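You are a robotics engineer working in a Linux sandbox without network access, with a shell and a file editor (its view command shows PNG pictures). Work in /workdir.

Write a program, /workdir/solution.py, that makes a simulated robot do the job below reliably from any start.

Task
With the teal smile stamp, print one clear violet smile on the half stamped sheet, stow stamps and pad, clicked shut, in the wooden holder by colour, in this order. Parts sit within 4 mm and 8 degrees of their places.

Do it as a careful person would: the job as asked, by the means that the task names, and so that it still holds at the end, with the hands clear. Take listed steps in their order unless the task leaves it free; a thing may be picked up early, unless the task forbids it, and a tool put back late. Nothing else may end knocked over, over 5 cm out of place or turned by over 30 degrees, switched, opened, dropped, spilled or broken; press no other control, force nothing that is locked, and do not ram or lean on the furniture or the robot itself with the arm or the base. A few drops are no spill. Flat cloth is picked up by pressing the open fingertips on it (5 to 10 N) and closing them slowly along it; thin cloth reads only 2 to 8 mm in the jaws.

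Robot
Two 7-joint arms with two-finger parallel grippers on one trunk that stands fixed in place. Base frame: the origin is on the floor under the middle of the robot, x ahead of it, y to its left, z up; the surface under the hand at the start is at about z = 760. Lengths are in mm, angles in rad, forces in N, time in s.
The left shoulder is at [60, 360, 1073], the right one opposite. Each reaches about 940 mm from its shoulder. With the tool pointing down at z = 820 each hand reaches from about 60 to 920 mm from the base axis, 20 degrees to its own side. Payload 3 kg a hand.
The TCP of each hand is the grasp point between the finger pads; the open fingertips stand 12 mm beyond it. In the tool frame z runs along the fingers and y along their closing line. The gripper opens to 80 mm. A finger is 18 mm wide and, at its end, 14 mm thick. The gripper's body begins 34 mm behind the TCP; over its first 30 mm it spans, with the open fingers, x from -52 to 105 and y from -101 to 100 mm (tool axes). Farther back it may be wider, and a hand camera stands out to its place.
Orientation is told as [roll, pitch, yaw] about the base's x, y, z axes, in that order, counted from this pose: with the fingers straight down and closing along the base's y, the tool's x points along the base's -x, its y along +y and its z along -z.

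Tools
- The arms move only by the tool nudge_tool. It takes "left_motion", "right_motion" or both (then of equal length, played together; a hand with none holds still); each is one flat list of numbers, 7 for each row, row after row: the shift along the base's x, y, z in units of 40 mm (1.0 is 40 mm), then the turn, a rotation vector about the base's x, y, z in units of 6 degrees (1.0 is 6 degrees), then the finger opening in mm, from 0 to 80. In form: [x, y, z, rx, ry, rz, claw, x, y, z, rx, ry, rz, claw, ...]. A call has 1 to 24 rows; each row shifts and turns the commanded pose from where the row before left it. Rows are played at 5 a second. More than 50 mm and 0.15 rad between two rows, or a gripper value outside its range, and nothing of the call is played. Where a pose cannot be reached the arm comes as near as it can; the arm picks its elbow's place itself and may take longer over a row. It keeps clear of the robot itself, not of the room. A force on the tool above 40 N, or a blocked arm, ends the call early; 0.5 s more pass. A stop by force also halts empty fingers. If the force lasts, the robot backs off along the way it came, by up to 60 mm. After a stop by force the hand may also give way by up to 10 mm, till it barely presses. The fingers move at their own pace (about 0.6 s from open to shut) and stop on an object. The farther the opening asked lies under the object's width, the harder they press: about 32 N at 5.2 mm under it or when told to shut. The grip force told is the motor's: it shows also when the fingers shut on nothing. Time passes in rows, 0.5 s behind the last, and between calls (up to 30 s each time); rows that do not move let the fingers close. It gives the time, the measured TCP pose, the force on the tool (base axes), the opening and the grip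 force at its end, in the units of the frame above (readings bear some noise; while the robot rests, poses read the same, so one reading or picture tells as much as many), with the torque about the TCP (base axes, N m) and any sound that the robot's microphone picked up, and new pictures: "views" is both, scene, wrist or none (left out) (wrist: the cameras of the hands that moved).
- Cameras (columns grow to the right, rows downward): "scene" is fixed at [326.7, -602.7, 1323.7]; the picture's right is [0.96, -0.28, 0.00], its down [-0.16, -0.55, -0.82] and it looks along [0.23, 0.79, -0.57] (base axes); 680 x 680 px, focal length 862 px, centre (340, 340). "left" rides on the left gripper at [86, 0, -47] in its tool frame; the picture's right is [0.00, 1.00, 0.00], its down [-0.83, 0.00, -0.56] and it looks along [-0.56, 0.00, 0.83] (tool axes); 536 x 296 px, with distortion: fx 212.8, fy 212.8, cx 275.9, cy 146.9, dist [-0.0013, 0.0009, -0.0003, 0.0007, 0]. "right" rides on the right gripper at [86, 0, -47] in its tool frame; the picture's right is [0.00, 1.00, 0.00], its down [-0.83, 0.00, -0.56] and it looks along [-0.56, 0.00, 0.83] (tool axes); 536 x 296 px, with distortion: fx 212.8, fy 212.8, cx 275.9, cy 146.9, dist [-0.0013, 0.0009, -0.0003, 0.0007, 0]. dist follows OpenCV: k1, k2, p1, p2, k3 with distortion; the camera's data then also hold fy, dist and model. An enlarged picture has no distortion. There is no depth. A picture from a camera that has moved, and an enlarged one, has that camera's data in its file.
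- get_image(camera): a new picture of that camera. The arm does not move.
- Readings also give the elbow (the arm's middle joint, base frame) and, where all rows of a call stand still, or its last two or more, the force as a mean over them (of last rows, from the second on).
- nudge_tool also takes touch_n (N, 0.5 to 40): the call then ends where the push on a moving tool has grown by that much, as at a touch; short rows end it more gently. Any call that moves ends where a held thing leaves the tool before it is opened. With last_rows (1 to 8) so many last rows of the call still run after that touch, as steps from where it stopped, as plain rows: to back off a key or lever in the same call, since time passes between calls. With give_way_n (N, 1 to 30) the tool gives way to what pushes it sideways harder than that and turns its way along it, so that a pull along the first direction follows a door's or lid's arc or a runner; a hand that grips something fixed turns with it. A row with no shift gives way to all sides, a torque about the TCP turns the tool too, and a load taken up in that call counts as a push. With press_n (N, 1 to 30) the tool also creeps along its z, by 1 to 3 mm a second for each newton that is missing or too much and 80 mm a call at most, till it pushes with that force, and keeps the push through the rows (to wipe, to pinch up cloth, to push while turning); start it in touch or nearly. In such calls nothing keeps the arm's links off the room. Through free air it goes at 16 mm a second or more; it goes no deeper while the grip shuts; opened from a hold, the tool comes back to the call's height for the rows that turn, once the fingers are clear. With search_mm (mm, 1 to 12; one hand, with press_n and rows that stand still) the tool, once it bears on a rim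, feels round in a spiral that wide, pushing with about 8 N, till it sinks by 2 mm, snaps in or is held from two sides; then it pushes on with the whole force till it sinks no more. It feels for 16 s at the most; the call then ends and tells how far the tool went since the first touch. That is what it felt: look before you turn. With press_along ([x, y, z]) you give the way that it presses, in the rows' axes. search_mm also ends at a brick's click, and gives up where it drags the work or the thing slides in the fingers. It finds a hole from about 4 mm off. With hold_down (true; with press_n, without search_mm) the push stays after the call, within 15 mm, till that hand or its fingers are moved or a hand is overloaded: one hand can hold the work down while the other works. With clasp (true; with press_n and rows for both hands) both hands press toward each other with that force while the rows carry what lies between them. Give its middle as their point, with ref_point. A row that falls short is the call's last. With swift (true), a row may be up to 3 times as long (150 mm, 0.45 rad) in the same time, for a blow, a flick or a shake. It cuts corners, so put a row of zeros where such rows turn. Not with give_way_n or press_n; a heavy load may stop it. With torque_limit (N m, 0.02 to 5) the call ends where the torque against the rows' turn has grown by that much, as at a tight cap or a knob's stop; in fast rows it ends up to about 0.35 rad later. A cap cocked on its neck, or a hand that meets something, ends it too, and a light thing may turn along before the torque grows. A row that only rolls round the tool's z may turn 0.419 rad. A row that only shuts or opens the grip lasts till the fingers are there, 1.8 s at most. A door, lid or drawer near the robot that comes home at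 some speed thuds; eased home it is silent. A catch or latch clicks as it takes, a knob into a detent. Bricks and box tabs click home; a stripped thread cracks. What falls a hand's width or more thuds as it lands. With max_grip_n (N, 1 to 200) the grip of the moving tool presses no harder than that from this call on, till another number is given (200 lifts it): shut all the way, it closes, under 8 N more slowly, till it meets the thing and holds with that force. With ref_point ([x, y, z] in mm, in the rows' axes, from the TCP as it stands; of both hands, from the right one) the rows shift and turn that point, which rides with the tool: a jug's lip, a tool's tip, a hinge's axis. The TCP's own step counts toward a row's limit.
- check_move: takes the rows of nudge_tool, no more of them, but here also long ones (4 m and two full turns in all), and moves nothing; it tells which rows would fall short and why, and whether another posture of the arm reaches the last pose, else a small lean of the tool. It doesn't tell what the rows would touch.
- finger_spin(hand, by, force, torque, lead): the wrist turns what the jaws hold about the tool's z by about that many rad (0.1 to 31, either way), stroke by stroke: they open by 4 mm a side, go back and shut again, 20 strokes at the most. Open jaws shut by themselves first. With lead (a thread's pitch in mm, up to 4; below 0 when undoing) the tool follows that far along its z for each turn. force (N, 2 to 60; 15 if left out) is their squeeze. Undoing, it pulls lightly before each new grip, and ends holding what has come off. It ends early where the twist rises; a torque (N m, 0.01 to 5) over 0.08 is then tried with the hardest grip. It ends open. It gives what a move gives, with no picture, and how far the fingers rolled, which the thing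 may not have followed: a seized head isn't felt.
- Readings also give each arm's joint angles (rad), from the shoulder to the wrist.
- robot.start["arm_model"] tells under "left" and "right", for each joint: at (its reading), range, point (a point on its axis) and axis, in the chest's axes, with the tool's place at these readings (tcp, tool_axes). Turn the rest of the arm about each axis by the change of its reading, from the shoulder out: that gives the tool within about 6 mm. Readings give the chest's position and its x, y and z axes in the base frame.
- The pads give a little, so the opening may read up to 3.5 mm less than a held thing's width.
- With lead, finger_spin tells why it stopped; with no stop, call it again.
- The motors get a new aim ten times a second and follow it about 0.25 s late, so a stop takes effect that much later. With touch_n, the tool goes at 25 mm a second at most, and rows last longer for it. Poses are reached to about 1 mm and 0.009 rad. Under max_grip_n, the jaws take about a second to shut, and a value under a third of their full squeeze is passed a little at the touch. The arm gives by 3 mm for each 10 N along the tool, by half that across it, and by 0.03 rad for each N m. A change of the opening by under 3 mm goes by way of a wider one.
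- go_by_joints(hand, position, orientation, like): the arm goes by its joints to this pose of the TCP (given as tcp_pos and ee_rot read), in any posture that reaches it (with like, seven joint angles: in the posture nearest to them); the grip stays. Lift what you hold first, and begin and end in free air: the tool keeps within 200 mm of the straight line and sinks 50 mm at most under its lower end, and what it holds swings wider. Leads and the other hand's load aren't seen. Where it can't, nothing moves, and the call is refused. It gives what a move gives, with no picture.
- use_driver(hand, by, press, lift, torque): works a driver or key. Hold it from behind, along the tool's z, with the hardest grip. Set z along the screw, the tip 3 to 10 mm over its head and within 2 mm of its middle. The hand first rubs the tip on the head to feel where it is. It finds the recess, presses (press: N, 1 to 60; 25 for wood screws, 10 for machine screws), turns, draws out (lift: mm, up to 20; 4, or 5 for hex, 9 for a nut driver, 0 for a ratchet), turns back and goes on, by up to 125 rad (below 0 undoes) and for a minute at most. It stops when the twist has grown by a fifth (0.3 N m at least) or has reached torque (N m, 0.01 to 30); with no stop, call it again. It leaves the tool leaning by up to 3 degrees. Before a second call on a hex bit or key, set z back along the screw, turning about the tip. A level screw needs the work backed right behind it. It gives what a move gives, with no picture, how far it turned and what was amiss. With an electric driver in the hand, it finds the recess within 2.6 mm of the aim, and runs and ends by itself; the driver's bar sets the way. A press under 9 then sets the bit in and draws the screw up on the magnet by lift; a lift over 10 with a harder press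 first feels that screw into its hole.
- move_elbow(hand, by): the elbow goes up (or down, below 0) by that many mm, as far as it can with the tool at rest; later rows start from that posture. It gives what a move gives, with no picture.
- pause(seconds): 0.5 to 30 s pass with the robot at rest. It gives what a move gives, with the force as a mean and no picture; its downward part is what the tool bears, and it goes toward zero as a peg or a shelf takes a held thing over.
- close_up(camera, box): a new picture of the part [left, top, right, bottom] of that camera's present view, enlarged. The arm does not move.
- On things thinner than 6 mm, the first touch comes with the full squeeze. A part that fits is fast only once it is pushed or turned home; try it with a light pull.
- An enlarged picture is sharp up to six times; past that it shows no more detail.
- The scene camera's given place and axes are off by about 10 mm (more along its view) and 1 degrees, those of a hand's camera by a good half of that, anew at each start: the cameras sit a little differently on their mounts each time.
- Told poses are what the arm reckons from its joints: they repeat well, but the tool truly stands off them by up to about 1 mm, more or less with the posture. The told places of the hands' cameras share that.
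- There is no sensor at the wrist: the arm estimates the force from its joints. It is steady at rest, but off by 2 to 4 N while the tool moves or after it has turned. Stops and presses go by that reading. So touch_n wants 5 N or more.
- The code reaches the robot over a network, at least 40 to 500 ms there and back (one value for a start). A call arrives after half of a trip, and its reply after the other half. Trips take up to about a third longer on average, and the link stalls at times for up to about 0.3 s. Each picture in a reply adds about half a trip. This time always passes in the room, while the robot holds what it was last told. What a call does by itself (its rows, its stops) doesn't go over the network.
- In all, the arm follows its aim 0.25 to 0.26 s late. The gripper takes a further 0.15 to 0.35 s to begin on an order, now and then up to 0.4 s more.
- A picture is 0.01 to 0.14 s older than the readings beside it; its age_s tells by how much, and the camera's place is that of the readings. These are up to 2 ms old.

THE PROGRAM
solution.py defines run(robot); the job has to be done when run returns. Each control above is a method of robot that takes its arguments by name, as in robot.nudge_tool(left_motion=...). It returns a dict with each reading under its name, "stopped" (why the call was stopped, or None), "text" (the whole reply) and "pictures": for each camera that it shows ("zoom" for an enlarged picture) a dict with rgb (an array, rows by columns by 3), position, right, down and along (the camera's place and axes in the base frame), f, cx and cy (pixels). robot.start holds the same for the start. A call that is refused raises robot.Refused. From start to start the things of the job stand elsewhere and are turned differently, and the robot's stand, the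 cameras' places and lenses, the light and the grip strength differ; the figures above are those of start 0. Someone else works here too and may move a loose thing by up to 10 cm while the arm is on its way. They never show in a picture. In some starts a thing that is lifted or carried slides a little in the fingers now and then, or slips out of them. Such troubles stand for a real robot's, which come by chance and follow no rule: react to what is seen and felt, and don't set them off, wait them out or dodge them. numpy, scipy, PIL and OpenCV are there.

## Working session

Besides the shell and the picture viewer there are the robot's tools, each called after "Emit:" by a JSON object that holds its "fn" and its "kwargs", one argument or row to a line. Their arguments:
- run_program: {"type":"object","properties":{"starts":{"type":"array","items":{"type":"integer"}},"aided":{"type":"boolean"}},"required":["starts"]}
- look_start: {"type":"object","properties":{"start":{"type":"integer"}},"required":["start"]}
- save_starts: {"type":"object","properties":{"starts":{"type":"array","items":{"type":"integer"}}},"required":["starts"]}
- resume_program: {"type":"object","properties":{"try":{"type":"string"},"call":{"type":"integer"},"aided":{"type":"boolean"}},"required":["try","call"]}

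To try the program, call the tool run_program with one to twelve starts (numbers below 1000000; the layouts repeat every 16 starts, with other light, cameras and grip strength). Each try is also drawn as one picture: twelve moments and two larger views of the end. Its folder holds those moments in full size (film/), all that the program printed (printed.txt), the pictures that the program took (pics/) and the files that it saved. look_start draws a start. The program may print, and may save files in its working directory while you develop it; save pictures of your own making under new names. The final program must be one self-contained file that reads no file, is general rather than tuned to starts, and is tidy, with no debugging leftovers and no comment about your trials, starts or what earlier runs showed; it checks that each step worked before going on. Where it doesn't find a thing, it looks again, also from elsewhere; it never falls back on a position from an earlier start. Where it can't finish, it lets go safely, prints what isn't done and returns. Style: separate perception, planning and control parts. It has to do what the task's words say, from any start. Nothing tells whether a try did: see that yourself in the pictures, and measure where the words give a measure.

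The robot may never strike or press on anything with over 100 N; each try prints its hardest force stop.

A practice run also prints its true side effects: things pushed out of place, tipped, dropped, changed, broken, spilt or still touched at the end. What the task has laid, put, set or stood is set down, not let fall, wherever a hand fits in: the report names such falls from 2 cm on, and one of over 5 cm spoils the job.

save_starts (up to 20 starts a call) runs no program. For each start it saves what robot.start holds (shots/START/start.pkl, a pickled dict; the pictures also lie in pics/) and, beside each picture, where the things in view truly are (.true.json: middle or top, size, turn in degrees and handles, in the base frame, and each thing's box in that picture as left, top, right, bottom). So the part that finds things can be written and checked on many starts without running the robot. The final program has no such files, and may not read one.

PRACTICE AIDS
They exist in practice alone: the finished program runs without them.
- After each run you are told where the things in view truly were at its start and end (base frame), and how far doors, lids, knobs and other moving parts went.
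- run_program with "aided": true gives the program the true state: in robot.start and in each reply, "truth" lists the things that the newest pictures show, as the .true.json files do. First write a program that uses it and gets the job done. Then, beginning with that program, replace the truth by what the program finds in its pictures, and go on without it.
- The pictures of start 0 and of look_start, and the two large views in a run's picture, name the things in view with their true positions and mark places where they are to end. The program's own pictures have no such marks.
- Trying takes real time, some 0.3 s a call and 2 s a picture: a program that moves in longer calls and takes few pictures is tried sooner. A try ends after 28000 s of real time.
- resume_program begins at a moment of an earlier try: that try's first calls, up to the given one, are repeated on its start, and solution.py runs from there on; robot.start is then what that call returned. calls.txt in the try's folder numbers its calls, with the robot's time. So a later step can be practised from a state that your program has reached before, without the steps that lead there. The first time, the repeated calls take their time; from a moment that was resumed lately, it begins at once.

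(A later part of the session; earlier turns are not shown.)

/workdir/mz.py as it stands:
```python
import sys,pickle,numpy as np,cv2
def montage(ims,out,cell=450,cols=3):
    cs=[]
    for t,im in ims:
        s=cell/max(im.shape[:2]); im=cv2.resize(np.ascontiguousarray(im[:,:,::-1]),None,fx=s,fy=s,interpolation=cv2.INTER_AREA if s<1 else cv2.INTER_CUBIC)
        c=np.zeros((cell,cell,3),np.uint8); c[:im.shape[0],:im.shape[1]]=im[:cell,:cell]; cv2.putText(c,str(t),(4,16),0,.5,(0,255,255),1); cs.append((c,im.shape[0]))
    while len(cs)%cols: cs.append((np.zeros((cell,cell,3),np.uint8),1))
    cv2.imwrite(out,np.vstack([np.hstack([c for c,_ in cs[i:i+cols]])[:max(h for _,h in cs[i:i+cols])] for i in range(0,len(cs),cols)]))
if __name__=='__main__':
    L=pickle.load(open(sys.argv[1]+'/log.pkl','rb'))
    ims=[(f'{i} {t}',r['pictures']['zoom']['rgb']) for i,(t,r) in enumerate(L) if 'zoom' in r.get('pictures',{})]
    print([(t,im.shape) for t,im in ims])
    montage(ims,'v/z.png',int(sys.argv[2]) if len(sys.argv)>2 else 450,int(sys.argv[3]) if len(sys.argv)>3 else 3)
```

```bash
cd /workdir && cat src/30_chain.py src/35_plan.py
```

```text
# ======================================================================================
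# Planning: the arms
# ======================================================================================

Posture = namedtuple("Posture", "p R points axes link_R link_t")


def gripper_points(mount):
    """Points on the gripper's body and its camera, in the tool frame."""
    along = np.linspace(-101, 101, 19)
    body = [grid([-17, -6, 6, 17], along, [-34]), grid([-24, 24], along, [-48]),
            grid([-29, 29], along, [-66]), grid([-32, 32], [-104, 0, 104], [-100])]
    back_box = grid([-52, -40], [-22, -11, 0, 11, 22], [-44, -96])
    return np.vstack(body + [back_box, mount(grid([-15, -5, 5, 15], [-15, -5, 5, 15], [15, -15]))])


def finger_points(opening):
    """Points on both fingers, in the tool frame."""
    one = np.vstack([grid([-9, 0, 9], [0, 7, 14], [12, 0]), grid([-10, 0, 10], [16], [-10]),
                     grid([-10, 0, 10], [26], [-22])]) + [0, opening / 2, 0]
    return np.vstack([one, one * [1, -1, 1]])


class Chain:
    """Kinematics of one arm for batches of joint angles, with its links as spheres."""

    def __init__(self, model, chest):
        self.at = np.array(model["at"])
        self.range = np.array(model["range"])
        self.points = chest(model["point"])
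        self.axes = unit(np.array(model["axis"])) @ chest.R.T
        self.tool = chest @ Pose(model["tcp"], Rotation.from_matrix(np.array(model["tool_axes"]).T).as_matrix())
        self.shoulder = self.points[0]
        self.cross = np.array([np.cross(np.eye(3), axis) for axis in self.axes])
        links, centres, radii = zip(*self._spheres())
        self.sphere_links, self.sphere_centres, self.sphere_radii = list(links), np.array(centres), np.array(radii)

    def _spheres(self):
        inward = -np.sign(self.shoulder[1])
        upper, elbow, wrist = self.points[2], self.points[3], self.points[4]
        fore = self.axes[4] * np.sign(self.axes[4] @ (wrist - elbow))
        hinge, side = inward * self.axes[3], inward * self.axes[5]
        return [(2, upper - 70 * unit(upper - self.shoulder), 62),
                (2, elbow + 55 * hinge, 58), (2, elbow, 58), (3, elbow - 28 * hinge, 58), (3, elbow - 55 * hinge, 58),
                (3, (elbow + wrist - 300 * fore) / 2 - 25 * hinge, 60), (3, wrist - 300 * fore, 58),
                (4, wrist - 260 * fore, 57), (4, wrist - 220 * fore, 57),
                (4, wrist - 165 * fore + 35 * side, 55), (4, wrist - 110 * fore + 55 * side, 53),
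                (4, wrist - 55 * fore + 70 * side, 53), (4, wrist + 80 * side, 54), (4, wrist + 35 * side, 54),
                (5, wrist, 53), (5, self.tool([0, 0, -245]), 54), (5, self.tool([0, 0, -190]), 50),
                (6, self.tool([0, 0, -140]), 48), (6, self.tool([0, -58 * inward, -118]), 36)]

    def forward(self, q):
        count = len(q)
        R, t = np.tile(np.eye(3), (count, 1, 1)), np.zeros((count, 3))
        points, axes, link_R, link_t = [], [], [], []
        for angle, point, axis, K in zip((q - self.at).T, self.points, self.axes, self.cross):
            points.append(R @ point + t)
            axes.append(R @ axis)
            angle = angle[:, None, None]
            R = R @ (np.eye(3) + np.sin(angle) * K + (1 - np.cos(angle)) * (K @ K))
            t = points[-1] - R @ point
            link_R.append(R)
            link_t.append(t)
        return Posture(R @ self.tool.p + t, R @ self.tool.R, *(np.stack(a, 1) for a in (points, axes, link_R, link_t)))

    def follow(self, q, p, R, rounds=4):
        """Least-motion inverse kinematics, as the arm does it. Gives joints, posture and the miss in mm."""
        for remaining in range(rounds, -1, -1):
            now = self.forward(q)
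            miss = np.hstack([(p - now.p) / 1000, turn_between(now.R, R)])
            if not remaining:
                break
            lever = np.cross(now.axes, now.p[:, None] - now.points) / 1000
            Jt = np.concatenate([lever, now.axes], 2)
            step = (Jt @ np.linalg.solve(Jt.transpose(0, 2, 1) @ Jt + 2e-5 * np.eye(6), miss[..., None]))[..., 0]
            q = q + step / np.maximum(1, np.abs(step).max(1, keepdims=True) / 0.3)
        return q, now, np.linalg.norm(miss * [1000, 1000, 1000, 200, 200, 200], axis=1)

    def solve(self, p, R, swivel):
        """Like follow, but from afar: for postures with the elbow up and swung to the side by swivel."""
        mirror = np.sign(self.axes[0, 2])
        out = p - 200 * R[:, :, 2] - self.shoulder
        bearing, yaw = np.arctan2(out[:, 1], out[:, 0]), np.arctan2(-R[:, 0, 1], R[:, 1, 1])
        q = np.tile([0, 0.7, 0, 1.5, 0, 0.7, 0], (len(p), 1))
        q[:, 0], q[:, 2] = mirror * bearing - 0.7 * swivel, swivel
        q[:, 6] = self.range[6].mean() + wrap(mirror * (bearing - yaw) - self.range[6].mean())
        return self.follow(q, p, R, 14)

    def spheres(self, posture):
        R, t = posture.link_R[:, self.sphere_links], posture.link_t[:, self.sphere_links]
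        return np.einsum("nkij,kj->nki", R, self.sphere_centres) + t



# ======================================================================================
# Planning: grips, postures and paths
# ======================================================================================

# A site is where a handled thing is to be picked or put: any of the goals will do, each at its price.
# The hand looks at the target first, comes loaded or empty, and needs room for the opening.
Site = namedtuple("Site", "target goals prices opening loaded")
Visit = namedtuple("Visit", "cost goal hover look joints")
Hand = namedtuple("Hand", "arm body fingers load")

CARRY_HEIGHT = 56.0
NOTHING = np.zeros((0, 3))


def worry(gap, least, ample):
    """A cost that is 0 for an ample gap, 1 for the least allowed and endless below that."""
    return np.where(gap < least, np.inf, np.clip((ample - gap) / (ample - least), 0, 1) ** 2)


def stamp_grips():
    """Poses of a stamp in the tool frame, each with its price: upright is best, leaning reaches farther."""
    grips = []
    for degrees, height, depth in [(0, 29, 2), (-12, 29, 3), (12, 29, 3), (-22, 29, 3), (22, 30, 5), (-32, 29, 4),
                                   (32, 32, 9), (-40, 31, 9), (-50, 31, 7), (-60, 32, 8)]:
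        R = tool_axes(0, np.radians(degrees))
        grips.append((abs(degrees) / 25 + depth / 10, Pose(height * UP - depth * R[:, 2], R).inverse()))
    return grips


def lid_grips(lid=Pose()):
    """Poses in the tool frame of a thing that is held across this lid, each with its price."""
    grips = []
    for degrees, along in itertools.product((0, -15, 15, -28, -40), (0, -20, 20)):
        lean = np.radians(degrees)
        tool = Pose([along, 0, 4.8 + 12 * np.cos(lean) + 8.5 * abs(np.sin(lean))], tool_axes(0, lean))
        grips.append((abs(degrees) / 10 + abs(along) / 8, (lid @ tool).inverse()))
    return grips


def turned(pose, symmetry):
    """The poses in which a thing with this symmetry fills the same place."""
    return [pose @ Pose.flat(0, 0, 0, yaw) for yaw in np.arange(0, 2 * np.pi - 0.01, symmetry or np.pi / 16)]


class Room:
    """What the arms have to keep clear of."""

    WALL_LEAD = 38.0

    def __init__(self, things):
        self.corner, self.things = None, things

    def wall_gap(self, points):
        x, y, _ = np.moveaxis(self.corner.inverse()(points), -1, 0)
        return np.minimum(corner_distance(np.stack([-self.WALL_LEAD - x, -y], -1)), TABLE_DEPTH + 10 - x)

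    def table_gap(self, points, spared=None):
        """Distance from the table and from the things on it, exact up to 30 mm."""
        gap = points[..., 2] - TABLE_TOP
        for thing in self.things:
            if thing is not spared and thing.pose is not None:
                near = ((points - thing.pose.p) ** 2).sum(-1) < (thing.shape.radius + 30) ** 2
                gap[near] = np.minimum(gap[near], thing.shape.gap(thing.pose.inverse()(points[near])))
        return gap


class Planner:
    """Chooses arms, grips, postures and paths. While one arm moves, the other is taken to be at rest."""

    SWIVELS = np.array([0, -0.4, 0.4, -0.9, 0.9])
    LOOK_SHIFTS = np.array([(0, 0, 0), (35, 0, 5), (-40, 0, 5), (60, 0, 40), (0, 0, 50), (-80, 0, 20),
                            (10, 95, 10), (10, -95, 10), (35, 0, 120)], float)
    REGRIP_PRICE = 12.0

    def __init__(self, chains, mounts, room):
        self.chains, self.mounts, self.room = chains, mounts, room
        self.rests = {arm: chain.solve(chain.shoulder + np.array([[200.0, 0, 0]]), FINGERS_DOWN[None], 0)[0][0]
                      for arm, chain in chains.items()}
        self.resting = {arm: chain.spheres(chain.forward(self.rests[arm][None]))[0] for arm, chain in chains.items()}
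        self.random = np.random.default_rng(0)

    def hand(self, arm, opening, load=NOTHING):
        return Hand(arm, gripper_points(self.mounts[arm]), finger_points(opening), load)

    def tool_cost(self, hand, p, R, spared=None, floor=None):
        """For each tool pose: how near hand and load come to anything, or to a floor that they are to stay above."""
        cost = np.zeros(len(p))
        for points, least, ample in ((hand.body, 4, 22), (hand.fingers, 1, 12), (hand.load, 6, 18)):
            if len(points):
                placed = points @ R.transpose(0, 2, 1) + p[:, None]
                cost += 3 * worry(self.room.wall_gap(placed).min(1), 6, 40)
                cost += 2 * worry(self.room.table_gap(placed, spared).min(1), least, ample)
                if floor:
                    cost += worry(placed[..., 2].min(1) - floor, 0, 8)
        return cost

    def arm_cost(self, arm, q, posture):
        """For each posture: how near it comes to the joints' ends, to full stretch, to the room and the other arm."""
        chain = self.chains[arm]
        centres, radii = chain.spheres(posture), chain.sphere_radii
        other = next(spheres for name, spheres in self.resting.items() if name != arm)
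        apart = np.linalg.norm(centres[:, ::2, None] - other[::2], axis=3).min((1, 2))
        ends = np.minimum(q - chain.range[:, 0], chain.range[:, 1] - q).min(1)
        return (worry(ends, 0.1, 0.45) + 4 * worry(q[:, 3], 0.6, 1.2) + 2 * worry(apart, 140, 230)
                + 4 * worry((self.room.wall_gap(centres) - radii).min(1), 6, 55)
                + worry((centres[..., 2] - radii).min(1) - TABLE_TOP, 42, 75))

    def blind_view(self, hand):
        """An empty picture of the hand's camera in the tool frame, with what fingers and load cover marked."""
        view = View({"rgb": np.zeros((148, 268, 3)), "f": 110.0, "cx": 134.0, "cy": 74.0}, self.mounts[hand.arm])
        for points in (*np.split(hand.fingers, 2), hand.load):
            if len(points):
                view.hide(points)
        return view

    def _looks(self, hand, hovers, R, thing, target):
        """For each hovering pose, the two best places to look at the target from, and their costs."""
        ahead = np.cross(R[:, :, 1], UP)
        shifts = self.LOOK_SHIFTS @ np.stack([ahead, R[:, :, 1], 0 * ahead + UP], 1)
        every_R = np.repeat(R, shifts.shape[1], 0)
        cost = np.max([self.tool_cost(hand, (hovers[:, None] + part * shifts).reshape(-1, 3), every_R, thing)
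                       for part in (0.5, 1)], 0).reshape(shifts.shape[:2])
        cost += np.linalg.norm(self.LOOK_SHIFTS, axis=1) / 300
        looks = hovers[:, None] + shifts
        if target is not None:
            outline = target.pose(target.shape.edges(1000 * UP)[0])
            outline = outline[np.linspace(0, len(outline) - 1, 40).astype(int)]
            local = (outline - looks.reshape(-1, 1, 3)) @ every_R
            cost += 4 * (1 - self.blind_view(hand).shows(local).mean(1)).reshape(cost.shape)
        best = np.argsort(cost, axis=1)[:, :2]
        return np.take_along_axis(looks, best[..., None], 1), np.take_along_axis(cost, best, 1)

    def visit(self, arm, thing, grip, site):
        """The cheapest way for this arm and grip to look at a site and come down on it, or None."""
        tools = [goal @ grip.inverse() for goal in site.goals]
        p, R = np.array([tool.p for tool in tools]), np.array([tool.R for tool in tools])
        bare, loaded = self.hand(arm, site.opening), self.hand(arm, site.opening, grip(thing.shape.hull))
        cost = site.prices + np.max([self.tool_cost(bare, p + height * UP, R, thing) for height in (0, 15, 35)], 0)
        goals = np.flatnonzero(np.isfinite(cost))
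        if not len(goals):
            return None
        p, R, cost = p[goals], R[goals], cost[goals]
        lowest = (R[:, 2] @ np.vstack(loaded[1:]).T).min(1) + p[:, 2]
        hovers = p + np.outer(CARRY_HEIGHT + np.maximum(TABLE_TOP - lowest, 0), UP)
        looks, look_costs = self._looks(loaded if site.loaded else bare, hovers, R, thing, site.target)
        tool, look, swivel = grid(range(len(p)), range(2), range(len(self.SWIVELS))).astype(int).T
        chain, R = self.chains[arm], R[tool]
        cost = cost[tool] + look_costs[tool, look]
        q, posture, miss = chain.solve(p[tool], R, self.SWIVELS[swivel])
        strain = self.arm_cost(arm, q, posture) + worry(-miss, -0.3, -0.1)
        cost += 0.5 * q[:, 2] ** 2 + 0.2 * q[:, 4] ** 2 + 0.03 * np.abs(q[:, 6])
        for stop in (hovers[tool], looks[tool, look]):
            before = q
            q, posture, miss = chain.follow(q, stop, R, 5)
            leap = np.abs(q - before).max(1)
            strain = np.maximum(strain, self.arm_cost(arm, q, posture) + worry(-miss, -0.3, -0.1) + worry(-leap, -1, -0.6))
        best = np.argmin(cost + strain)
        if not np.isfinite(cost[best] + strain[best]):
            return None
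        return Visit(cost[best] + strain[best], goals[tool[best]], Pose(hovers[tool[best]], R[best]),
                     Pose(looks[tool[best], look[best]], R[best]), q[best])

    def choose_grip(self, thing, grips, sites, busy=None):
        """The arm and grip that serve the sites best in their order, and how many they serve; or None."""
        best, least = None, np.inf
        for (price, grip), arm in itertools.product(sorted(grips, key=lambda entry: entry[0]), ("right", "left")):
            total, served = price + 0.5 * (arm != busy), 0
            while served < len(sites) and total < least:
                visit = self.visit(arm, thing, grip, sites[served])
                if visit is None:
                    total += self.REGRIP_PRICE * (len(sites) - served) if served else np.inf
                    break
                total, served = total + visit.cost, served + 1
            if total < least:
                best, least = (arm, grip, served), total
        return best

    def viewpoint(self, hand, spot, yaws, lean, distance):
        """Pose and joints for a look at a spot, with the first of these yaws that suits the arm; or None."""
        mount = self.mounts[hand.arm]
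        rank, swivel, _ = grid(range(len(yaws)), self.SWIVELS, [0]).T
        R = np.array([tool_axes(yaws[int(k)], lean) for k in rank])
        p = spot - R @ mount([0, 0, distance])
        q, posture, miss = self.chains[hand.arm].solve(p, R, swivel)
        cost = (self.arm_cost(hand.arm, q, posture) + worry(-miss, -0.3, -0.1) + 0.3 * rank + 0.5 * swivel ** 2
                + 3 * self.tool_cost(hand, p, R, floor=TABLE_TOP + CARRY_HEIGHT))
        best = cost.argmin()
        return (Pose(p[best], R[best]), q[best]) if np.isfinite(cost[best]) else None

    def _route_costs(self, hand, routes):
        parts = np.linspace(0, 1, 40 // routes.shape[1] + 8)[1:, None]
        q = (routes[:, :-1, None] + parts * np.diff(routes, axis=1)[:, :, None]).reshape(-1, 7)
        posture = self.chains[hand.arm].forward(q)
        cost = self.arm_cost(hand.arm, q, posture).reshape(len(routes), -1)
        open_still = np.repeat(np.isfinite(cost).all(1), cost.shape[1])
        cost.reshape(-1)[open_still] += self.tool_cost(hand, posture.p[open_still], posture.R[open_still],
                                                       floor=TABLE_TOP + STAMP.height + 4)
        length = np.linalg.norm(np.diff(posture.p.reshape(len(routes), -1, 3), axis=1), axis=2).sum(1)
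        return cost.max(1) + cost.mean(1) + length / 500 + 0.15 * routes.shape[1]

    def route(self, hand, start, end):
        """The postures to pass, on straight lines of the joints, from start to end; or None."""
        chain = self.chains[hand.arm]
        lifts = np.array([25.0, 60.0, 130.0])

        def lifted(q):
            now = chain.forward(q[None])
            return chain.follow(np.tile(q, (len(lifts), 1)), now.p + np.outer(lifts, UP), now.R)[0]

        def between(count, spread):
            share = np.clip(self.random.random((count, 1)) + self.random.normal(0, 0.25, (count, 7)), 0, 1)
            return start + share * (end - start) + self.random.normal(0, spread, (count, 7))

        def candidates():
            yield np.zeros((1, 0, 7))
            yield np.vstack([lifted(start), lifted((start + end) / 2), lifted(end)])[:, None]
            pairs = np.array(list(itertools.product(lifted(start), lifted(end))))
            yield pairs
            for spread in (0.15, 0.3, 0.3, 0.5, 0.5):
                yield between(60, spread)[:, None]
                yield np.stack([between(60, spread), between(60, spread)], 1)
                ends = pairs[self.random.integers(len(pairs), size=60)]
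                yield np.stack([ends[:, 0], between(60, spread), ends[:, 1]], 1)

        best, least = None, np.inf
        at_ends = self._route_costs(hand, np.array([[start, start], [end, end]])).max()
        for effort, stops in enumerate(candidates()):
            routes = np.concatenate([np.tile(start, (len(stops), 1, 1)), stops, np.tile(end, (len(stops), 1, 1))], 1)
            costs = self._route_costs(hand, routes)
            if costs.min() < least:
                best, least = routes[costs.argmin(), 1:], costs.min()
            if least < min(at_ends, 8) + 1.2 + 0.5 * effort:
                break
        return best
```

```bash
cd /workdir && cat src/40_control.py src/50_job.py ex/dbg.py
```

```text
# ======================================================================================
# Control
# ======================================================================================


class Trouble(Exception):
    """A step did not work out."""


class Link:
    """Passes calls to the robot and keeps its newest readings and what it heard."""

    def __init__(self, robot):
        self.robot, self.readings, self.sounds = robot, robot.start, []

    def call(self, control, **arguments):
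        try:
            reply = getattr(self.robot, control)(**arguments)
        except self.robot.Refused as refusal:
            raise Trouble(f"the robot refused {control}: {refusal}") from refusal
        if "left_tcp_pos" in reply:
            self.readings = reply
        if reply.get("heard"):
            self.sounds.append(str(reply["heard"]))
        return reply


class Arm:
    """One arm with its gripper and camera, and what it holds."""

    ROWS = 24

    def __init__(self, link, name):
        start = link.readings
        self.link, self.name = link, name
        self.chain = Chain(start["arm_model"][name], Pose(start["chest position"], np.array(start["chest axes"]).T))
        self.lens = start["pictures"][name]
        self.mount = self.pose.inverse() @ camera_pose(self.lens)
        self.aim, self.opening = self.pose, 80.0
        self.held, self.grip, self.held_width = None, None, 0.0

    def reading(self, what):
        return np.array(self.link.readings[f"{self.name}_{what}"], float)

    @property
    def pose(self):
        return Pose(self.reading("tcp_pos"), Rotation.from_euler("xyz", self.reading("ee_rot")).as_matrix() @ FINGERS_DOWN)

    @property
    def joints(self):
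        return self.reading("joint angles")

    @property
    def width(self):
        return float(self.reading("width"))

    @property
    def load(self):
        return self.grip(self.held.shape.hull) if self.held else NOTHING

    def _masked(self, picture, hide_load):
        view = View(picture, self.pose @ self.mount)
        for points in np.split(finger_points(self.width), 2) + ([self.load] if self.held and hide_load else []):
            view.hide(self.pose(points))
        return view

    def picture(self):
        return self._masked(self.link.call("get_image", camera=self.name)["pictures"][self.name], True)

    def _enlarge(self, tool_points):
        size = np.array(self.lens["rgb"].shape[1::-1])
        local = self.mount.inverse()(tool_points)
        pixels = np.clip(local[:, :2] / np.maximum(local[:, 2:], 1) * self.lens["f"] + [self.lens["cx"], self.lens["cy"]], 0, size)
        half = size * max(*np.ptp(pixels, axis=0) / size, 1 / 6) / 2
        middle = np.clip((pixels.min(0) + pixels.max(0)) / 2, half, size - half)
        box = [int(value) for value in np.r_[middle - half, middle + half]]
        return self.link.call("close_up", camera=self.name, box=box)["pictures"]["zoom"]

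    def close_up(self, points, margin, hide_load=True):
        around = (points[:, None] + grid(both_ways(margin), both_ways(margin), [0])).reshape(-1, 3)
        return self._masked(self._enlarge(self.pose.inverse()(around)), hide_load)

    def calibrate(self):
        """Find the camera's true place from the open fingers. Tells whether that worked."""
        pictures = [self._enlarge(grid(both_ways(20), [32 * side, 72 * side], [0])) for side in (-1, 1)]
        mount, support = find_mount(pictures, self.mount, self.width)
        if support > 0.8:
            self.mount = mount
        return support > 0.8

    def _after_move(self, reply, may_touch):
        """Check how a move ended. Tells whether it ended in a touch."""
        short = any("out of reach" in key for key in reply)
        if reply["stopped"] or short:
            self.link.call("pause", seconds=0.6)
            self.aim = self.pose
        if self.held and self.width < 0.5 * self.held_width:
            thing, self.held = self.held, None
            thing.lose((self.pose @ self.grip).p)
            raise Trouble(f"the {thing.name} slipped out of the fingers")
        if short:
            raise Trouble(f"the {self.name} arm fell short of its aim")
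        if reply["stopped"] and not may_touch:
            raise Trouble(f"the {self.name} arm was stopped: {reply['stopped']}")
        return bool(reply["stopped"])

    def move(self, goal, step=30.0, rest=1, **options):
        """Move on a straight line, step mm in each row, then stand for some rows. Tells whether it ended in a touch."""
        shift, twist = goal.p - self.aim.p, turn_between(self.aim.R, goal.R)
        count = int(np.ceil(max(np.linalg.norm(shift) / step, np.linalg.norm(twist) / 0.1) - 1e-6))
        rows = [[*shift / count / 40, *np.degrees(twist) / count / 6, self.opening] for _ in range(count)]
        rows += [[0.0] * 6 + [self.opening]] * rest
        self.aim = goal
        for first in range(0, len(rows), self.ROWS):
            motion = [float(value) for row in rows[first:first + self.ROWS] for value in row]
            reply = self.link.call("nudge_tool", **{f"{self.name}_motion": motion}, **options)
            if self._after_move(reply, "touch_n" in options or "search_mm" in options):
                return True
        return False

    def swing(self, joints, pose=None):
        """Move on a straight line of the joints, in parts short enough to keep the tool near its own line."""
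        start = self.joints
        parts = max(1, int(np.ceil(np.abs(joints - start)[:6].max() / 1.2)))
        for part in range(1, parts + 1):
            q = start + (joints - start) * part / parts
            posture = self.chain.forward(q[None])
            goal = pose if pose is not None and part == parts else Pose(posture.p[0], posture.R[0])
            angles = Rotation.from_matrix(goal.R @ FINGERS_DOWN).as_euler("xyz")
            reply = self.link.call("go_by_joints", hand=self.name, position=goal.p.tolist(),
                                   orientation=angles.tolist(), like=q.tolist())
            self.aim = goal
            self._after_move(reply, False)

    def home_in(self, goal, heights=(9, 6, 3, 0)):
        """Come down to a pose in free air in steps, each of which makes up for the miss of the one before."""
        shift, twist = np.zeros(3), np.zeros(3)
        for height in heights:
            if self.move(Pose(goal.p + height * UP + shift, turn(twist) @ goal.R), 5, touch_n=12):
                raise Trouble(f"the {self.name} hand met something on its way down")
            shift += 0.6 * np.clip(goal.p + height * UP - self.pose.p, -3, 3)
            twist += 0.6 * turn_between(self.pose.R, goal.R)

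    def touch_down(self, goal, beyond):
        """Sink to a pose, and a little beyond, until something is felt. Gives the height left above the pose."""
        sideways = 0.5 * (goal.p - self.pose.p) * [1, 1, 0]
        self.move(self.aim.shifted(sideways).raised(goal.p[2] - self.pose.p[2] - beyond), 1, touch_n=6)
        return self.pose.p[2] - goal.p[2]

    def press(self, force, rows=6, **options):
        """Press straight down. The aim then lies deeper than the tool by what the arm gives."""
        self.move(self.aim, rest=rows, press_n=force, press_along=[0, 0, -1], **options)

    def lift(self, height):
        """Rise straight up, gently at first, and take the aim anew in free air."""
        self.move(self.aim.raised(14), 4, rest=2)
        self.aim = self.pose
        self.move(self.aim.raised(max(height - 14, 1)), 20, rest=0)

    def open(self, opening):
        self.held, self.opening = None, float(opening)
        self.move(self.aim, rest=3)

    def shut(self):
        self.opening = 0.0
        self.move(self.aim, rest=4)


# ======================================================================================
# The job
# ======================================================================================

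FLAT = [6, 6, 0.01, 1e-4, 1e-4, 0.08]


def displacement(shape, first, second):
    """How far any point of the shape moves between two poses."""
    return np.linalg.norm(first(shape.hull) - second(shape.hull), axis=1).max()


class Worker:
    """Looks for things, takes them and brings them to their sites, with one arm at a time."""

    def __init__(self, robot, things):
        self.link = Link(robot)
        self.arms = {name: Arm(self.link, name) for name in ("left", "right")}
        self.room = Room(things)
        self.planner = Planner({name: arm.chain for name, arm in self.arms.items()},
                               {name: arm.mount for name, arm in self.arms.items()}, self.room)
        self.arm = self.arms["left"]

    # ---- moving about

    def hand(self):
        return self.planner.hand(self.arm.name, self.arm.width, self.arm.load)

    def rise(self):
        """Lift the hand and its load to carrying height."""
        points = self.arm.pose(np.vstack(self.hand()[1:]))
        missing = TABLE_TOP + CARRY_HEIGHT - points[:, 2].min()
        while missing < 80 and self.room.table_gap(points + max(missing, 0) * UP).min() < 9:
            missing = max(missing, 0) + 6
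        if missing > 5:
            self.arm.lift(missing + 4)

    def travel(self, joints, pose=None):
        self.rise()
        route = self.planner.route(self.hand(), self.arm.joints, joints)
        if route is None:
            raise Trouble(f"there is no clear way for the {self.arm.name} arm")
        for stop in route[:-1]:
            self.arm.swing(stop)
        self.arm.swing(joints, pose)

    def rest(self):
        self.travel(self.planner.rests[self.arm.name])

    def use(self, name):
        if name != self.arm.name:
            self.rest()
            self.arm = self.arms[name]

    def view_from_above(self, spot, distance, first_yaw=np.pi):
        """Bring the camera over a spot. Tells whether the arm can do that."""
        yaws = first_yaw + np.radians([0, -20, 20, -45, 45, -70, 70, -100, 100, -140, 140, 180])
        for lean in np.radians([-28, -10, 5]):
            found = self.planner.viewpoint(self.hand(), spot, yaws, lean, distance)
            if found:
                self.travel(found[1], found[0])
                return True
        return False

    # ---- looking

    def prepare(self):
        """Calibrate the hands' cameras and find the table's corner at the wall."""
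        for arm in self.arms.values():
            if abs(arm.width - 80) > 1:
                arm.open(80)
            for _ in range(3):
                if arm.calibrate():
                    break
                arm.move(arm.aim.shifted([-40, 0, 0]))
            self.planner.mounts[arm.name] = arm.mount
        for lean in (0, -15, -30):
            if lean:
                self.arm.move(self.arm.aim.shifted([-40, 0, 0]))
                self.arm.move(Pose(self.arm.aim.p + [-55, 0, 0], self.arm.aim.R @ turn([0, np.radians(15), 0])))
            self.room.corner = find_corner(self.arm.picture())
            if self.room.corner is not None:
                return
        scene = self.link.call("get_image", camera="scene")["pictures"]["scene"]
        self.room.corner = find_corner(View(scene, camera_pose(scene)))
        if self.room.corner is None:
            raise Trouble("the table's corner at the wall is not to be seen")

    def hide_others(self, view, thing, pose):
        """Mark what other things may cover of this thing at this pose."""
        top, distance = pose(thing.shape.hull)[:, 2].max(), np.linalg.norm(pose.p - view.pose.p)
        for other in self.room.things:
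            if other is not thing and other.pose is not None:
                hull = other.pose(other.shape.hull)
                nearer = np.linalg.norm(other.pose.p - view.pose.p) < distance
                if hull[:, 2].max() > top + (-3 if nearer else 3):
                    view.hide(hull)

    def examine(self, thing, guess):
        """The thing's exact pose, if a close-up shows it near the guess, else None; and that close-up."""
        looks = thing.looks
        view = self.arm.close_up(guess(thing.shape.hull), 9)
        self.hide_others(view, thing, guess)
        swing = 3.0 / thing.shape.radius if looks.symmetry else 0.0
        guesses = [Pose(guess.p, turn(yaw * UP) @ guess.R) for yaw in np.unique(swing * np.linspace(-2, 2, 9))]
        start = slide_to_edges(view, thing.shape, guesses, 7)
        fit = fit_shape([view], thing.shape, start, FLAT[:5] + [swing + 1e-6])
        if fit.seen > 0.25 and fit.support > 0.55 and colour_match(view, looks, fit.pose) > 0.5:
            return right_way_round(view, looks, fit.pose), view
        return None, view

    def search(self, view, thing):
        """Look for a thing everywhere in a picture. Tells whether it was found."""
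        for guess in likely_poses(view, thing.looks, self.room.corner, count=6):
            taken = self.room.table_gap(guess(thing.looks.marks[0][1]) * [1, 1, 0] + [0, 0, TABLE_TOP + 4.5], thing) < 0
            if taken.mean() < 0.5 and colour_match(view, thing.looks, guess) > 0.5:
                pose, _ = self.examine(thing, guess)
                if pose is not None:
                    thing.pose = pose
                    return True
        return False

    def survey(self, wanted):
        """Look over the table from one place after another until the wanted things are found."""
        corner = self.room.corner
        stations = [(thing.lost_at, 300, np.pi) for thing in wanted if thing.lost_at is not None]
        stations += [(corner([x, y, 0]), distance, np.radians(yaw)) for x, y, distance, yaw in
                     [(250, -350, 420, 180), (350, -240, 300, 120), (150, -200, 300, 90), (200, -520, 330, 180),
                      (330, -330, 280, 30), (250, -150, 260, 150), (120, -350, 260, 0)]]
        for spot, distance, yaw in stations:
            if all(thing.pose is not None for thing in wanted):
                return
            if self.view_from_above(spot, distance, yaw):
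                view = self.arm.picture()
                if distance > 400:
                    self.room.corner = find_corner(view) or self.room.corner
                for thing in wanted:
                    if thing.pose is None:
                        self.search(view, thing)
        missing = [thing.name for thing in wanted if thing.pose is None]
        if missing:
            raise Trouble("not found: " + ", ".join(missing))

    def still_there(self, target):
        """Look at the target and at what stands around it. Tells whether all is where the plan took it to be."""
        before = target.pose
        pose, _ = self.examine(target, before)
        view = self.arm.picture()
        same = pose is not None and displacement(target.shape, before, pose) < 6
        if pose is not None:
            target.pose = pose
        elif not self.search(view, target):
            target.lose(before.p)
            self.survey([target])
            return False
        for thing in self.room.things:
            if thing is not target and thing.pose is not None:
                in_view = view.shows(thing.pose(thing.looks.marks[0][1])).mean() > 0.7
                if in_view and colour_match(view, thing.looks, thing.pose) < 0.2 and self.search(view, thing):
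                    same = False
        return same

    def check_grip(self):
        """See how the held thing sits in the fingers. Tells whether it is still about as it was."""
        arm, shape = self.arm, self.arm.held.shape
        view = arm.close_up(arm.pose(arm.load), 8, hide_load=False)
        view.pose = arm.mount
        kept = fit_shape([view], shape, arm.grip, [0.02, 0.02, 0.02, 3e-4, 3e-4, 3e-4], (0.6, 0.4))
        if kept.support > 0.75:
            return True
        slides = [Pose([x, 0, z], turn([0, pitch, 0])) @ arm.grip for x, z, pitch in grid([-3, 0, 3], [0, 4], [-0.12, 0, 0.12])]
        fits = [fit_shape([view], shape, slide, [1, 0.1, 1, 0.002, 0.03, 0.002], (3, 2, 1.2, 0.7, 0.4)) for slide in slides]
        best = max(fits, key=lambda fit: fit.support - 0.01 * displacement(shape, fit.pose, arm.grip))
        if best.support < max(kept.support + 0.12, 0.55):
            return True
        before, arm.grip = arm.grip, best.pose
        return displacement(shape, before, best.pose) < 3

    # ---- handling

    def tool_for(self, site, grip):
        """The tool pose for that goal of the site which lies nearest to how the tool is turned now."""
        tools = [goal @ grip.inverse() for goal in site.goals]
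        return min(tools, key=lambda tool: np.linalg.norm(turn_between(self.arm.aim.R, tool.R)))

    def come_over(self, tool, visit, height):
        """From the place of the look, go over the tool pose and sink to this height above it."""
        self.arm.move(tool.at_height(visit.hover.p[2]), rest=0)
        self.arm.move(tool.raised(height), 15)

    def pick(self, item, coming):
        """Take an item with a grip that suits the sites to come."""
        for _ in range(5):
            choice = self.planner.choose_grip(item, item.grips, [item.pick_site()] + [site() for site in coming], self.arm.name)
            if choice is None:
                raise Trouble(f"no hand can get at the {item.name}")
            name, grip, _ = choice
            self.use(name)
            arm, visit = self.arm, self.planner.visit(name, item, grip, item.pick_site())
            arm.open(item.opening)
            self.travel(visit.joints, visit.look)
            if not self.still_there(item):
                continue
            tool = self.tool_for(item.pick_site(), grip)
            self.come_over(tool, visit, 30)
            arm.home_in(tool, (8, 4, 0))
            arm.shut()
            if not item.widths[0] < arm.width < item.widths[1]:
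                arm.open(item.opening)
                raise Trouble(f"the fingers did not close on the {item.name}")
            off_centre = tool.inverse()(arm.pose.p)[1]
            arm.held, arm.held_width = item, arm.width
            arm.grip, item.pose = arm.pose.inverse() @ tool @ Pose([0, off_centre, 0]) @ grip, None
            self.rise()
            return
        raise Trouble(f"the {item.name} does not stay in its place")

    def bring(self, item, site, later=()):
        """Hold the item close over a site that has just been looked at. Gives the tool's pose for setting it there."""
        for _ in range(6):
            self.survey([thing for thing in self.room.things if thing.pose is None and thing is not self.arm.held])
            if self.arm.held is not item:
                self.pick(item, [site, *later])
            visit = self.planner.visit(self.arm.name, item, self.arm.grip, site())
            if visit is None:
                raise Trouble(f"the {item.name} cannot be brought to the {site().target.name}")
            self.travel(visit.joints, visit.look)
            if self.check_grip() and self.still_there(site().target):
                self.come_over(self.tool_for(site(), self.arm.grip), visit, 24)
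                self.check_grip()
                return self.tool_for(site(), self.arm.grip), visit
        raise Trouble(f"the {item.name} or its place keeps shifting")


class Item(Thing):
    """A thing that the hands take."""

    def __init__(self, name, looks, grips, opening, widths):
        super().__init__(name, looks)
        self.grips, self.opening, self.widths = grips, opening, widths

    def pick_site(self):
        return Site(self, turned(self.pose, self.looks.symmetry), 0, self.opening, False)


class Job:
    def __init__(self, robot):
        self.holder, self.sheet = Thing("holder", HOLDER_LOOKS), Thing("sheet", SHEET_LOOKS)
        self.pad = Item("pad", PAD_LOOKS, lid_grips(LID_SEAT), 72, (55, 62))
        self.lid = Item("lid", LID_LOOKS, lid_grips(), 72, (55, 62))
        self.stamps = {colour: Item(f"{colour} stamp", stamp_looks(colour), stamp_grips(), 36, (11, 24)) for colour in COLOURS}
        self.covers = {colour: Thing(f"{colour} cover", cover_looks(colour)) for colour in COLOURS}
        self.things = [self.holder, self.pad, self.lid, *self.stamps.values(), *self.covers.values(), self.sheet]
        self.worker = Worker(robot, self.things)
        self.spots = []

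    # ---- sites

    def ink_site(self):
        return Site(self.pad, turned(Pose(self.pad.pose([0, LID_SEAT.p[1], FELT_TOP])), 0), 0, 20, True)

    def print_site(self):
        spots = self.sheet.pose(self.spots)
        free = self.worker.room.table_gap(spots[:, None] + circle(14, 5), self.stamps["teal"]).min(1) > 4
        return Site(self.sheet, turned(Pose(spots[free.argmax()]), 0), 0, 20, True)

    def cover_site(self, colour):
        cover = self.covers[colour]
        return Site(cover, turned(Pose(cover.pose.p + COVER_FLOOR * UP), 0), 0, 20, True)

    def ring_site(self, colour):
        return Site(self.holder, turned(Pose(self.holder.pose(RINGS[colour].p)), 0), 0, 30, True)

    def seat_site(self):
        return Site(self.pad, turned(self.pad.pose @ LID_SEAT, np.pi), 0, 59, True)

    def frame_site(self, part=Pose()):
        return Site(self.holder, [goal @ part for goal in turned(self.holder.pose @ FRAME, np.pi)], 0, 68, True)

    # ---- steps

    def look_around(self):
        worker = self.worker
        if worker.room.corner is None:
            worker.prepare()
        worker.use("right")
        worker.survey(self.things)
        for yaw in (None, np.pi, np.pi / 2, 0):
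            if yaw is None or worker.view_from_above(self.sheet.pose.p, 330, yaw):
                pose, view = worker.examine(self.sheet, self.sheet.pose)
                if pose is not None and view.shows(pose(SHEET_LOOKS.marks[0][1])).mean() > 0.8:
                    self.spots = blank_spots(view, pose)
                    if len(self.spots):
                        return
        raise Trouble("the sheet shows no blank place")

    def stamp_on(self, tool, force):
        arm = self.worker.arm
        arm.home_in(tool.raised(5), (6, 0))
        if abs(arm.touch_down(tool, 5)) > 3:
            raise Trouble("the stamp did not meet the surface at its height")
        arm.press(force)
        self.worker.rise()

    def print_smile(self):
        worker, stamp = self.worker, self.stamps["teal"]
        later = [partial(self.cover_site, "teal"), partial(self.ring_site, "teal")]
        tool, _ = worker.bring(stamp, self.ink_site, [self.print_site, *later])
        self.stamp_on(tool, 10)
        tool, _ = worker.bring(stamp, self.print_site, later)
        spot = (tool @ worker.arm.grip).p
        self.stamp_on(tool, 12)
        worker.view_from_above(spot, 190, tool.yaw + np.pi)
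        share = inked_share(worker.arm.close_up(spot[None], 24), spot)
        print("ink", share)

    def click(self, item, part, tool, visit, force):
        """Press the held item home on its other part, and make sure that this comes up with it."""
        worker, arm = self.worker, self.worker.arm
        arm.home_in(tool.raised(8))
        worker.link.sounds.clear()
        left = arm.touch_down(tool, 1.0)
        arm.press(8)
        if arm.pose.p[2] - tool.p[2] < 1.3:
            arm.press(force)
        heard = any("snap" in sound or "click" in sound for sound in worker.link.sounds)
        seated = arm.pose.p[2] - tool.p[2] < 0.6
        arm.lift(visit.hover.p[2] - tool.p[2])
        if not heard and not seated:
            raise Trouble(f"the {item.name} did not click onto the {part.name}")
        arm.move(visit.look)
        if worker.examine(part, part.pose)[0] is not None:
            raise Trouble(f"the {part.name} stayed on the table")

    def shut_stamp(self, colour):
        stamp, cover = self.stamps[colour], self.covers[colour]
        tool, visit = self.worker.bring(stamp, partial(self.cover_site, colour), [partial(self.ring_site, colour)])
        self.click(stamp, cover, tool, visit, 10)
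        self.things.remove(cover)
        stamp.looks = stamp_looks(colour, shut=True)
        self.worker.arm.grip = self.worker.arm.grip @ Pose(-COVER_FLOOR * UP)

    def shut_pad(self):
        tool, visit = self.worker.bring(self.lid, self.seat_site, [partial(self.frame_site, LID_SEAT)])
        self.click(self.lid, self.pad, tool, visit, 14)
        self.things.remove(self.lid)
        arm = self.worker.arm
        arm.held, arm.grip = self.pad, tool.inverse() @ self.pad.pose
        self.pad.looks, self.pad.pose = SHUT_PAD_LOOKS, None

    def stow(self, item, site):
        worker = self.worker
        tool, visit = worker.bring(item, site)
        arm = worker.arm
        arm.home_in(tool.raised(11))
        if arm.touch_down(tool, 2.5) > 2:
            raise Trouble(f"the {item.name} did not go down into its place")
        item.pose = tool @ arm.grip
        arm.open(site().opening)
        worker.rise()
        arm.move(visit.look.at_height(max(visit.look.p[2], arm.aim.p[2])))
        pose, _ = worker.examine(item, item.pose)
        if pose is None or displacement(item.shape, pose, item.pose) > 3.5:
            print("stow check failed", item.name)

    def steps(self):
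        yield "find the things", self.look_around
        yield "print the smile", self.print_smile
        for colour, stamp in self.stamps.items():
            yield f"shut the {stamp.name}", partial(self.shut_stamp, colour)
            yield f"stow the {stamp.name}", partial(self.stow, stamp, partial(self.ring_site, colour))
        yield "shut the pad", self.shut_pad
        yield "stow the pad", partial(self.stow, self.pad, self.frame_site)
        yield "take the hands away", self.worker.rest


def run(robot):
    job = Job(robot)
    for name, step in job.steps():
        for _ in range(4):
            try:
                step()
                print("done:", name)
                break
            except Trouble as trouble:
                print(f"{name}: {trouble}")
        else:
            print("not done:", name)
            return


# ---- development hooks
import pickle,builtins,time,traceback,sys
_SHORT={'teal smile stamp':'teal stamp','pink wink stamp':'pink stamp','cream heart stamp':'cream stamp','cover of the teal stamp':'teal cover','cover of the pink stamp':'pink cover','cover of the cream stamp':'cream cover','violet ink pad':'pad','lid of the violet ink pad':'lid','wooden stamp holder':'holder','half stamped sheet':'sheet'}
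_T={}; _F=[]; _O=[]; _S={'t':0}
def print(*a): _O.append(f"{_S['t']:.0f} "+' '.join(str(x) for x in a))
def _sh(p): return np.round(p.p,1).tolist(),np.round(Rotation.from_matrix(p.R).as_euler('xyz',degrees=True),1).tolist()
def _hook(owner,name,after):
    old=getattr(owner,name) if owner else globals()[name]
    def new(*a,**k):
        r=old(*a,**k); after(r,*a,**k); return r
    setattr(owner,name,new) if owner else globals().__setitem__(name,new)
def _call(r,s,control,**k):
    _S['t']=r.get('t',_S['t'])
    for t in r.get('truth') or []: _T[_SHORT.get(t['name'],t['name'])]=t
    if r.get('heard'): print('   heard',r['heard'])
    if r.get('stopped') and 'as was asked' not in r['stopped']: print('!! STOP',control,r['stopped'][:200])
_hook(Link,'call',_call)
def _tr(n): t=_T.get(n); return (t['centre'],t.get('yaw'),t.get('tilt')) if t else ''
def _keep(tag,v,name=None,pose=None,shape=None):
    _F.append(dict(tag=f"{_S['t']:.0f} {tag}",rgb=v.rgb,f=v.f,c=v.centre,cam=(v.pose.p,v.pose.R),free=np.packbits(v.free),name=name,pose=pose and (pose.p,pose.R),shape=next((k for k,x in globals().items() if x is shape and k.isupper()),None),truth=dict(_T)))
_hook(None,'fit_shape',lambda r,views,shape,pose,*a: _S.update(fit=r,view=views[0],fits=_S.get('fits',[])+[r]))
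def _ex(r,s,thing,guess,*a,**k):
    f=_S['fit']; _keep(('' if r[0] is not None else 'NO ')+thing.name,r[1],thing.name,r[0] or f.pose,thing.shape)
    print('   #%d'%(len(_F)-1),'see' if r[0] is not None else 'NOT',thing.name,*_sh(r[0] or f.pose),'d %.1f sup %.2f seen %.2f col %.2f'%(np.linalg.norm(f.pose.p-guess.p),f.support,f.seen,colour_match(r[1],thing.looks,f.pose)),_tr(thing.name))
_hook(Worker,'examine',_ex)
_hook(Arm,'picture',lambda r,s: _keep('wide',r))
_hook(None,'inked_share',lambda r,v,spot: (_keep('ink',v),print('   inked',r,np.round(spot))))
_hook(None,'find_mount',lambda r,*a: print('   mount',*_sh(r[0]),'%.2f'%r[1]))
_hook(None,'find_corner',lambda r,*a: print('   corner',r and _sh(r)))
_hook(Planner,'choose_grip',lambda r,s,t,*a,**k: print('   grip',t.name,r and (r[0],int(round(np.degrees(np.arcsin(-r[1].inverse().R[2,0])))),np.round(r[1].inverse().p).tolist(),r[2])))
_hook(Arm,'touch_down',lambda r,s,goal,*a,**k: print('   touch',np.round(s.pose.p-goal.p,1).tolist(),'w',s.width,_tr(s.held.name) if s.held else ''))
_hook(Arm,'press',lambda r,s,f,*a,**k: print('   press',f,np.round(s.pose.p,1).tolist(),s.reading('ft_force').tolist(),_tr(s.held.name) if s.held else ''))
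_cg=Worker.check_grip
def _cg2(s,*a):
    g=s.arm.grip; _S['fits']=[]; r=_cg(s,*a); n=s.arm.grip; _keep('held '+s.arm.held.name,_S['view'],s.arm.held.name,n,s.arm.held.shape); _F[-1].update(before=(g.p,g.R),tool=(s.arm.pose.p,s.arm.pose.R),width=s.arm.width)
    print('   #%d'%(len(_F)-1),'held',s.arm.held.name,'w',s.arm.width,'sup %.2f %.2f'%(_S['fits'][0].support,max(f.support for f in _S['fits'])),*(('SLID',np.round(n.p-g.p,1).tolist(),np.round(np.degrees(turn_between(g.R,n.R)),1).tolist()) if n is not g else ()),_tr(s.arm.held.name)[2:]); return r
Worker.check_grip=_cg2
_run=run
def run(robot):
    t0=time.process_time()
    try: _run(robot)
    except Exception: print('!! CRASH',traceback.format_exc())
    print('cpu %.0f'%(time.process_time()-t0))
    open('out.txt','w').write('\n'.join(_O)+'\n'); pickle.dump(_F,open('fits.pkl','wb'))
    builtins.print(' | '.join(l[:150] for l in _O if not l.split(' ',1)[1].startswith(('  ','done')))[-900:])
```

```bash
cd /workdir && cat lib.py t7.py mi.py && ls runs shots | head -80
```

```text
import pickle,json,glob,sys,time
for f in sorted(glob.glob('/workdir/src/*.py')): exec(compile(open(f).read(),f,'exec'))
from mz import montage
SHORT={'teal smile stamp':'Ts','pink wink stamp':'Ps','cream heart stamp':'Cs','cover of the teal stamp':'Tc','cover of the pink stamp':'Pc','cover of the cream stamp':'Cc','violet ink pad':'pad','lid of the violet ink pad':'lid','wooden stamp holder':'hold','half stamped sheet':'sheet'}
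STARTS=list(range(16))+list(range(100,116))
def truths(s,cam='*'):
    return {SHORT.get(t['name'],t['name']):t for f in glob.glob(f'/workdir/shots/{s}/pics/000_{cam}.true.json') for t in json.load(open(f))['things']}
def start(s): return pickle.load(open(f'/workdir/shots/{s}/start.pkl','rb'))
def tpose(T,k): t=T[k]; return Pose.flat(*t['centre'][:2],760,np.radians(t['yaw']-(90 if k in('pad','lid') else 0)))
def draw(view,shape,pose,im=None,col=(255,0,0),k=1):
    im=cv2.resize(view.rgb,None,fx=k,fy=k,interpolation=2) if im is None else im
    for u in view.trace(shape,pose)[1]: cv2.circle(im,tuple(np.round(((u+.5)*k-.5)*16).astype(int).tolist()),12,col,-1,cv2.LINE_AA,4)
    return im
from t4 import *
def world(s):
    d=start(s); T=truths(s); T['sheet']['yaw']=7
    th={k:Thing(k,LK[k]) for k in LK}
    for k in th: th[k].pose=tpose(T,k)
    room=Room(list(th.values())); room.corner=Pose(th['sheet'].pose.p+[-180,587,0])
    ch={h:Chain(d['arm_model'][h],Pose(d['chest position'])) for h in('left','right')}
    P=Planner(ch,{h:tool(d,h).inverse()@camera_pose(d['pictures'][h]) for h in ch},room)
    return d,th,P
def lean(grip): return int(round(np.degrees(np.arcsin(grip.inverse().R[0,2])))),int(grip.inverse().p[0])
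if __name__=='__main__':
  for s in map(int,sys.argv[1:]):
    d,th,P=world(s); t0=time.time(); H=th['hold']; busy='right'; out=[]; Q=dict(P.rests)
    def do(t,grips,sites):
        r=P.choose_grip(t,grips,sites,busy)
        if r is None: out.append(f'{t.name} NONE'); return
        arm,g,n=r; V=[P.visit(arm,t,g,x) for x in sites[:n]]; ro=''; keep=t.pose
        for v,x in zip(V,sites):
            if x.loaded: t.pose=None
            R=P.route(P.hand(arm,x.opening,g(t.shape.hull) if x.loaded else NOTHING),Q[arm],v.joints); ro+='X' if R is None else str(len(R)); Q[arm]=P.chains[arm].follow(v.joints[None],v.hover.p[None],v.hover.R[None],6)[0][0]
        out.append(f"{t.name} {arm[0]}{lean(g)} {'' if n==len(sites) else 'RELAY'}{[round(float(v.cost),1) for v in V]} {ro}".replace(', ',','))
    for c,k in zip(COLOURS,'TPC'):
        t=th[k+'s']; S=[Site(t,turned(t.pose,0),0,36,False)]
        if k=='T': S+=[Site(th['pad'],turned(th['pad'].pose.raised(11.4),0),0,18,True),Site(None,turned(th['sheet'].pose@Pose([-100,0,0]),0),0,18,True)]
        S+=[Site(th[k+'c'],turned(th[k+'c'].pose.raised(2),0),0,18,True),Site(H,turned(H.pose@RINGS[c].raised(2),0),0,30,True)]
        do(t,stamp_grips(),S); t.pose=H.pose@RINGS[c]; t.looks=stamp_looks(c,True); th[k+'c'].pose=None
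    t=th['lid']; do(t,lid_grips(),[Site(t,turned(t.pose,np.pi),0,72,False),Site(th['pad'],turned(th['pad'].pose@LID_SEAT,np.pi),0,59,True),Site(H,[f@LID_SEAT for f in turned(H.pose@FRAME,np.pi)],0,68,True)])
    print(s,' | '.join(out),round(time.time()-t0))
from lib import *
def load(d): return pickle.load(open(glob.glob('/workdir/runs/'+d)[0]+'/fits.pkl','rb'))
def view(e):
    v=View(dict(rgb=e['rgb'],f=e['f'],cx=e['c'][0]+.5,cy=e['c'][1]+.5),Pose(*e['cam'])); v.free=np.unpackbits(e['free'])[:v.free.size].reshape(v.free.shape).copy(); return v
def im(e): return draw(view(e),globals()[e['shape']],Pose(*e['pose'])) if e['shape'] else e['rgb']
if __name__=='__main__':
    ims=[]
    for a in sys.argv[3:]:
        d,sel=a.split(':'); F=load(d)
        for q in sel.split(','): ims+=[(f"#{i} {e['tag']}",im(e)) for i,e in enumerate(F) if (q.isdigit() and i==int(q)) or (not q.isdigit() and q in e['tag'])]
    montage(ims,'v/z.png',int(sys.argv[1]),int(sys.argv[2]))
runs:
002_start1
003_start0
004_start0
005_start0
006_start0
007_start0
008_start0
009_start12
009_start2
009_start8
011_start0
012_start0
013_start10
013_start13
013_start15
013_start5
013_start6
014_start14
015_start0

shots:
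0
1
10
100
101
102
103
104
105
106
107
108
109
11
110
111
112
113
114
115
12
13
14
15
2
3
4
5
6
7
8
9
```

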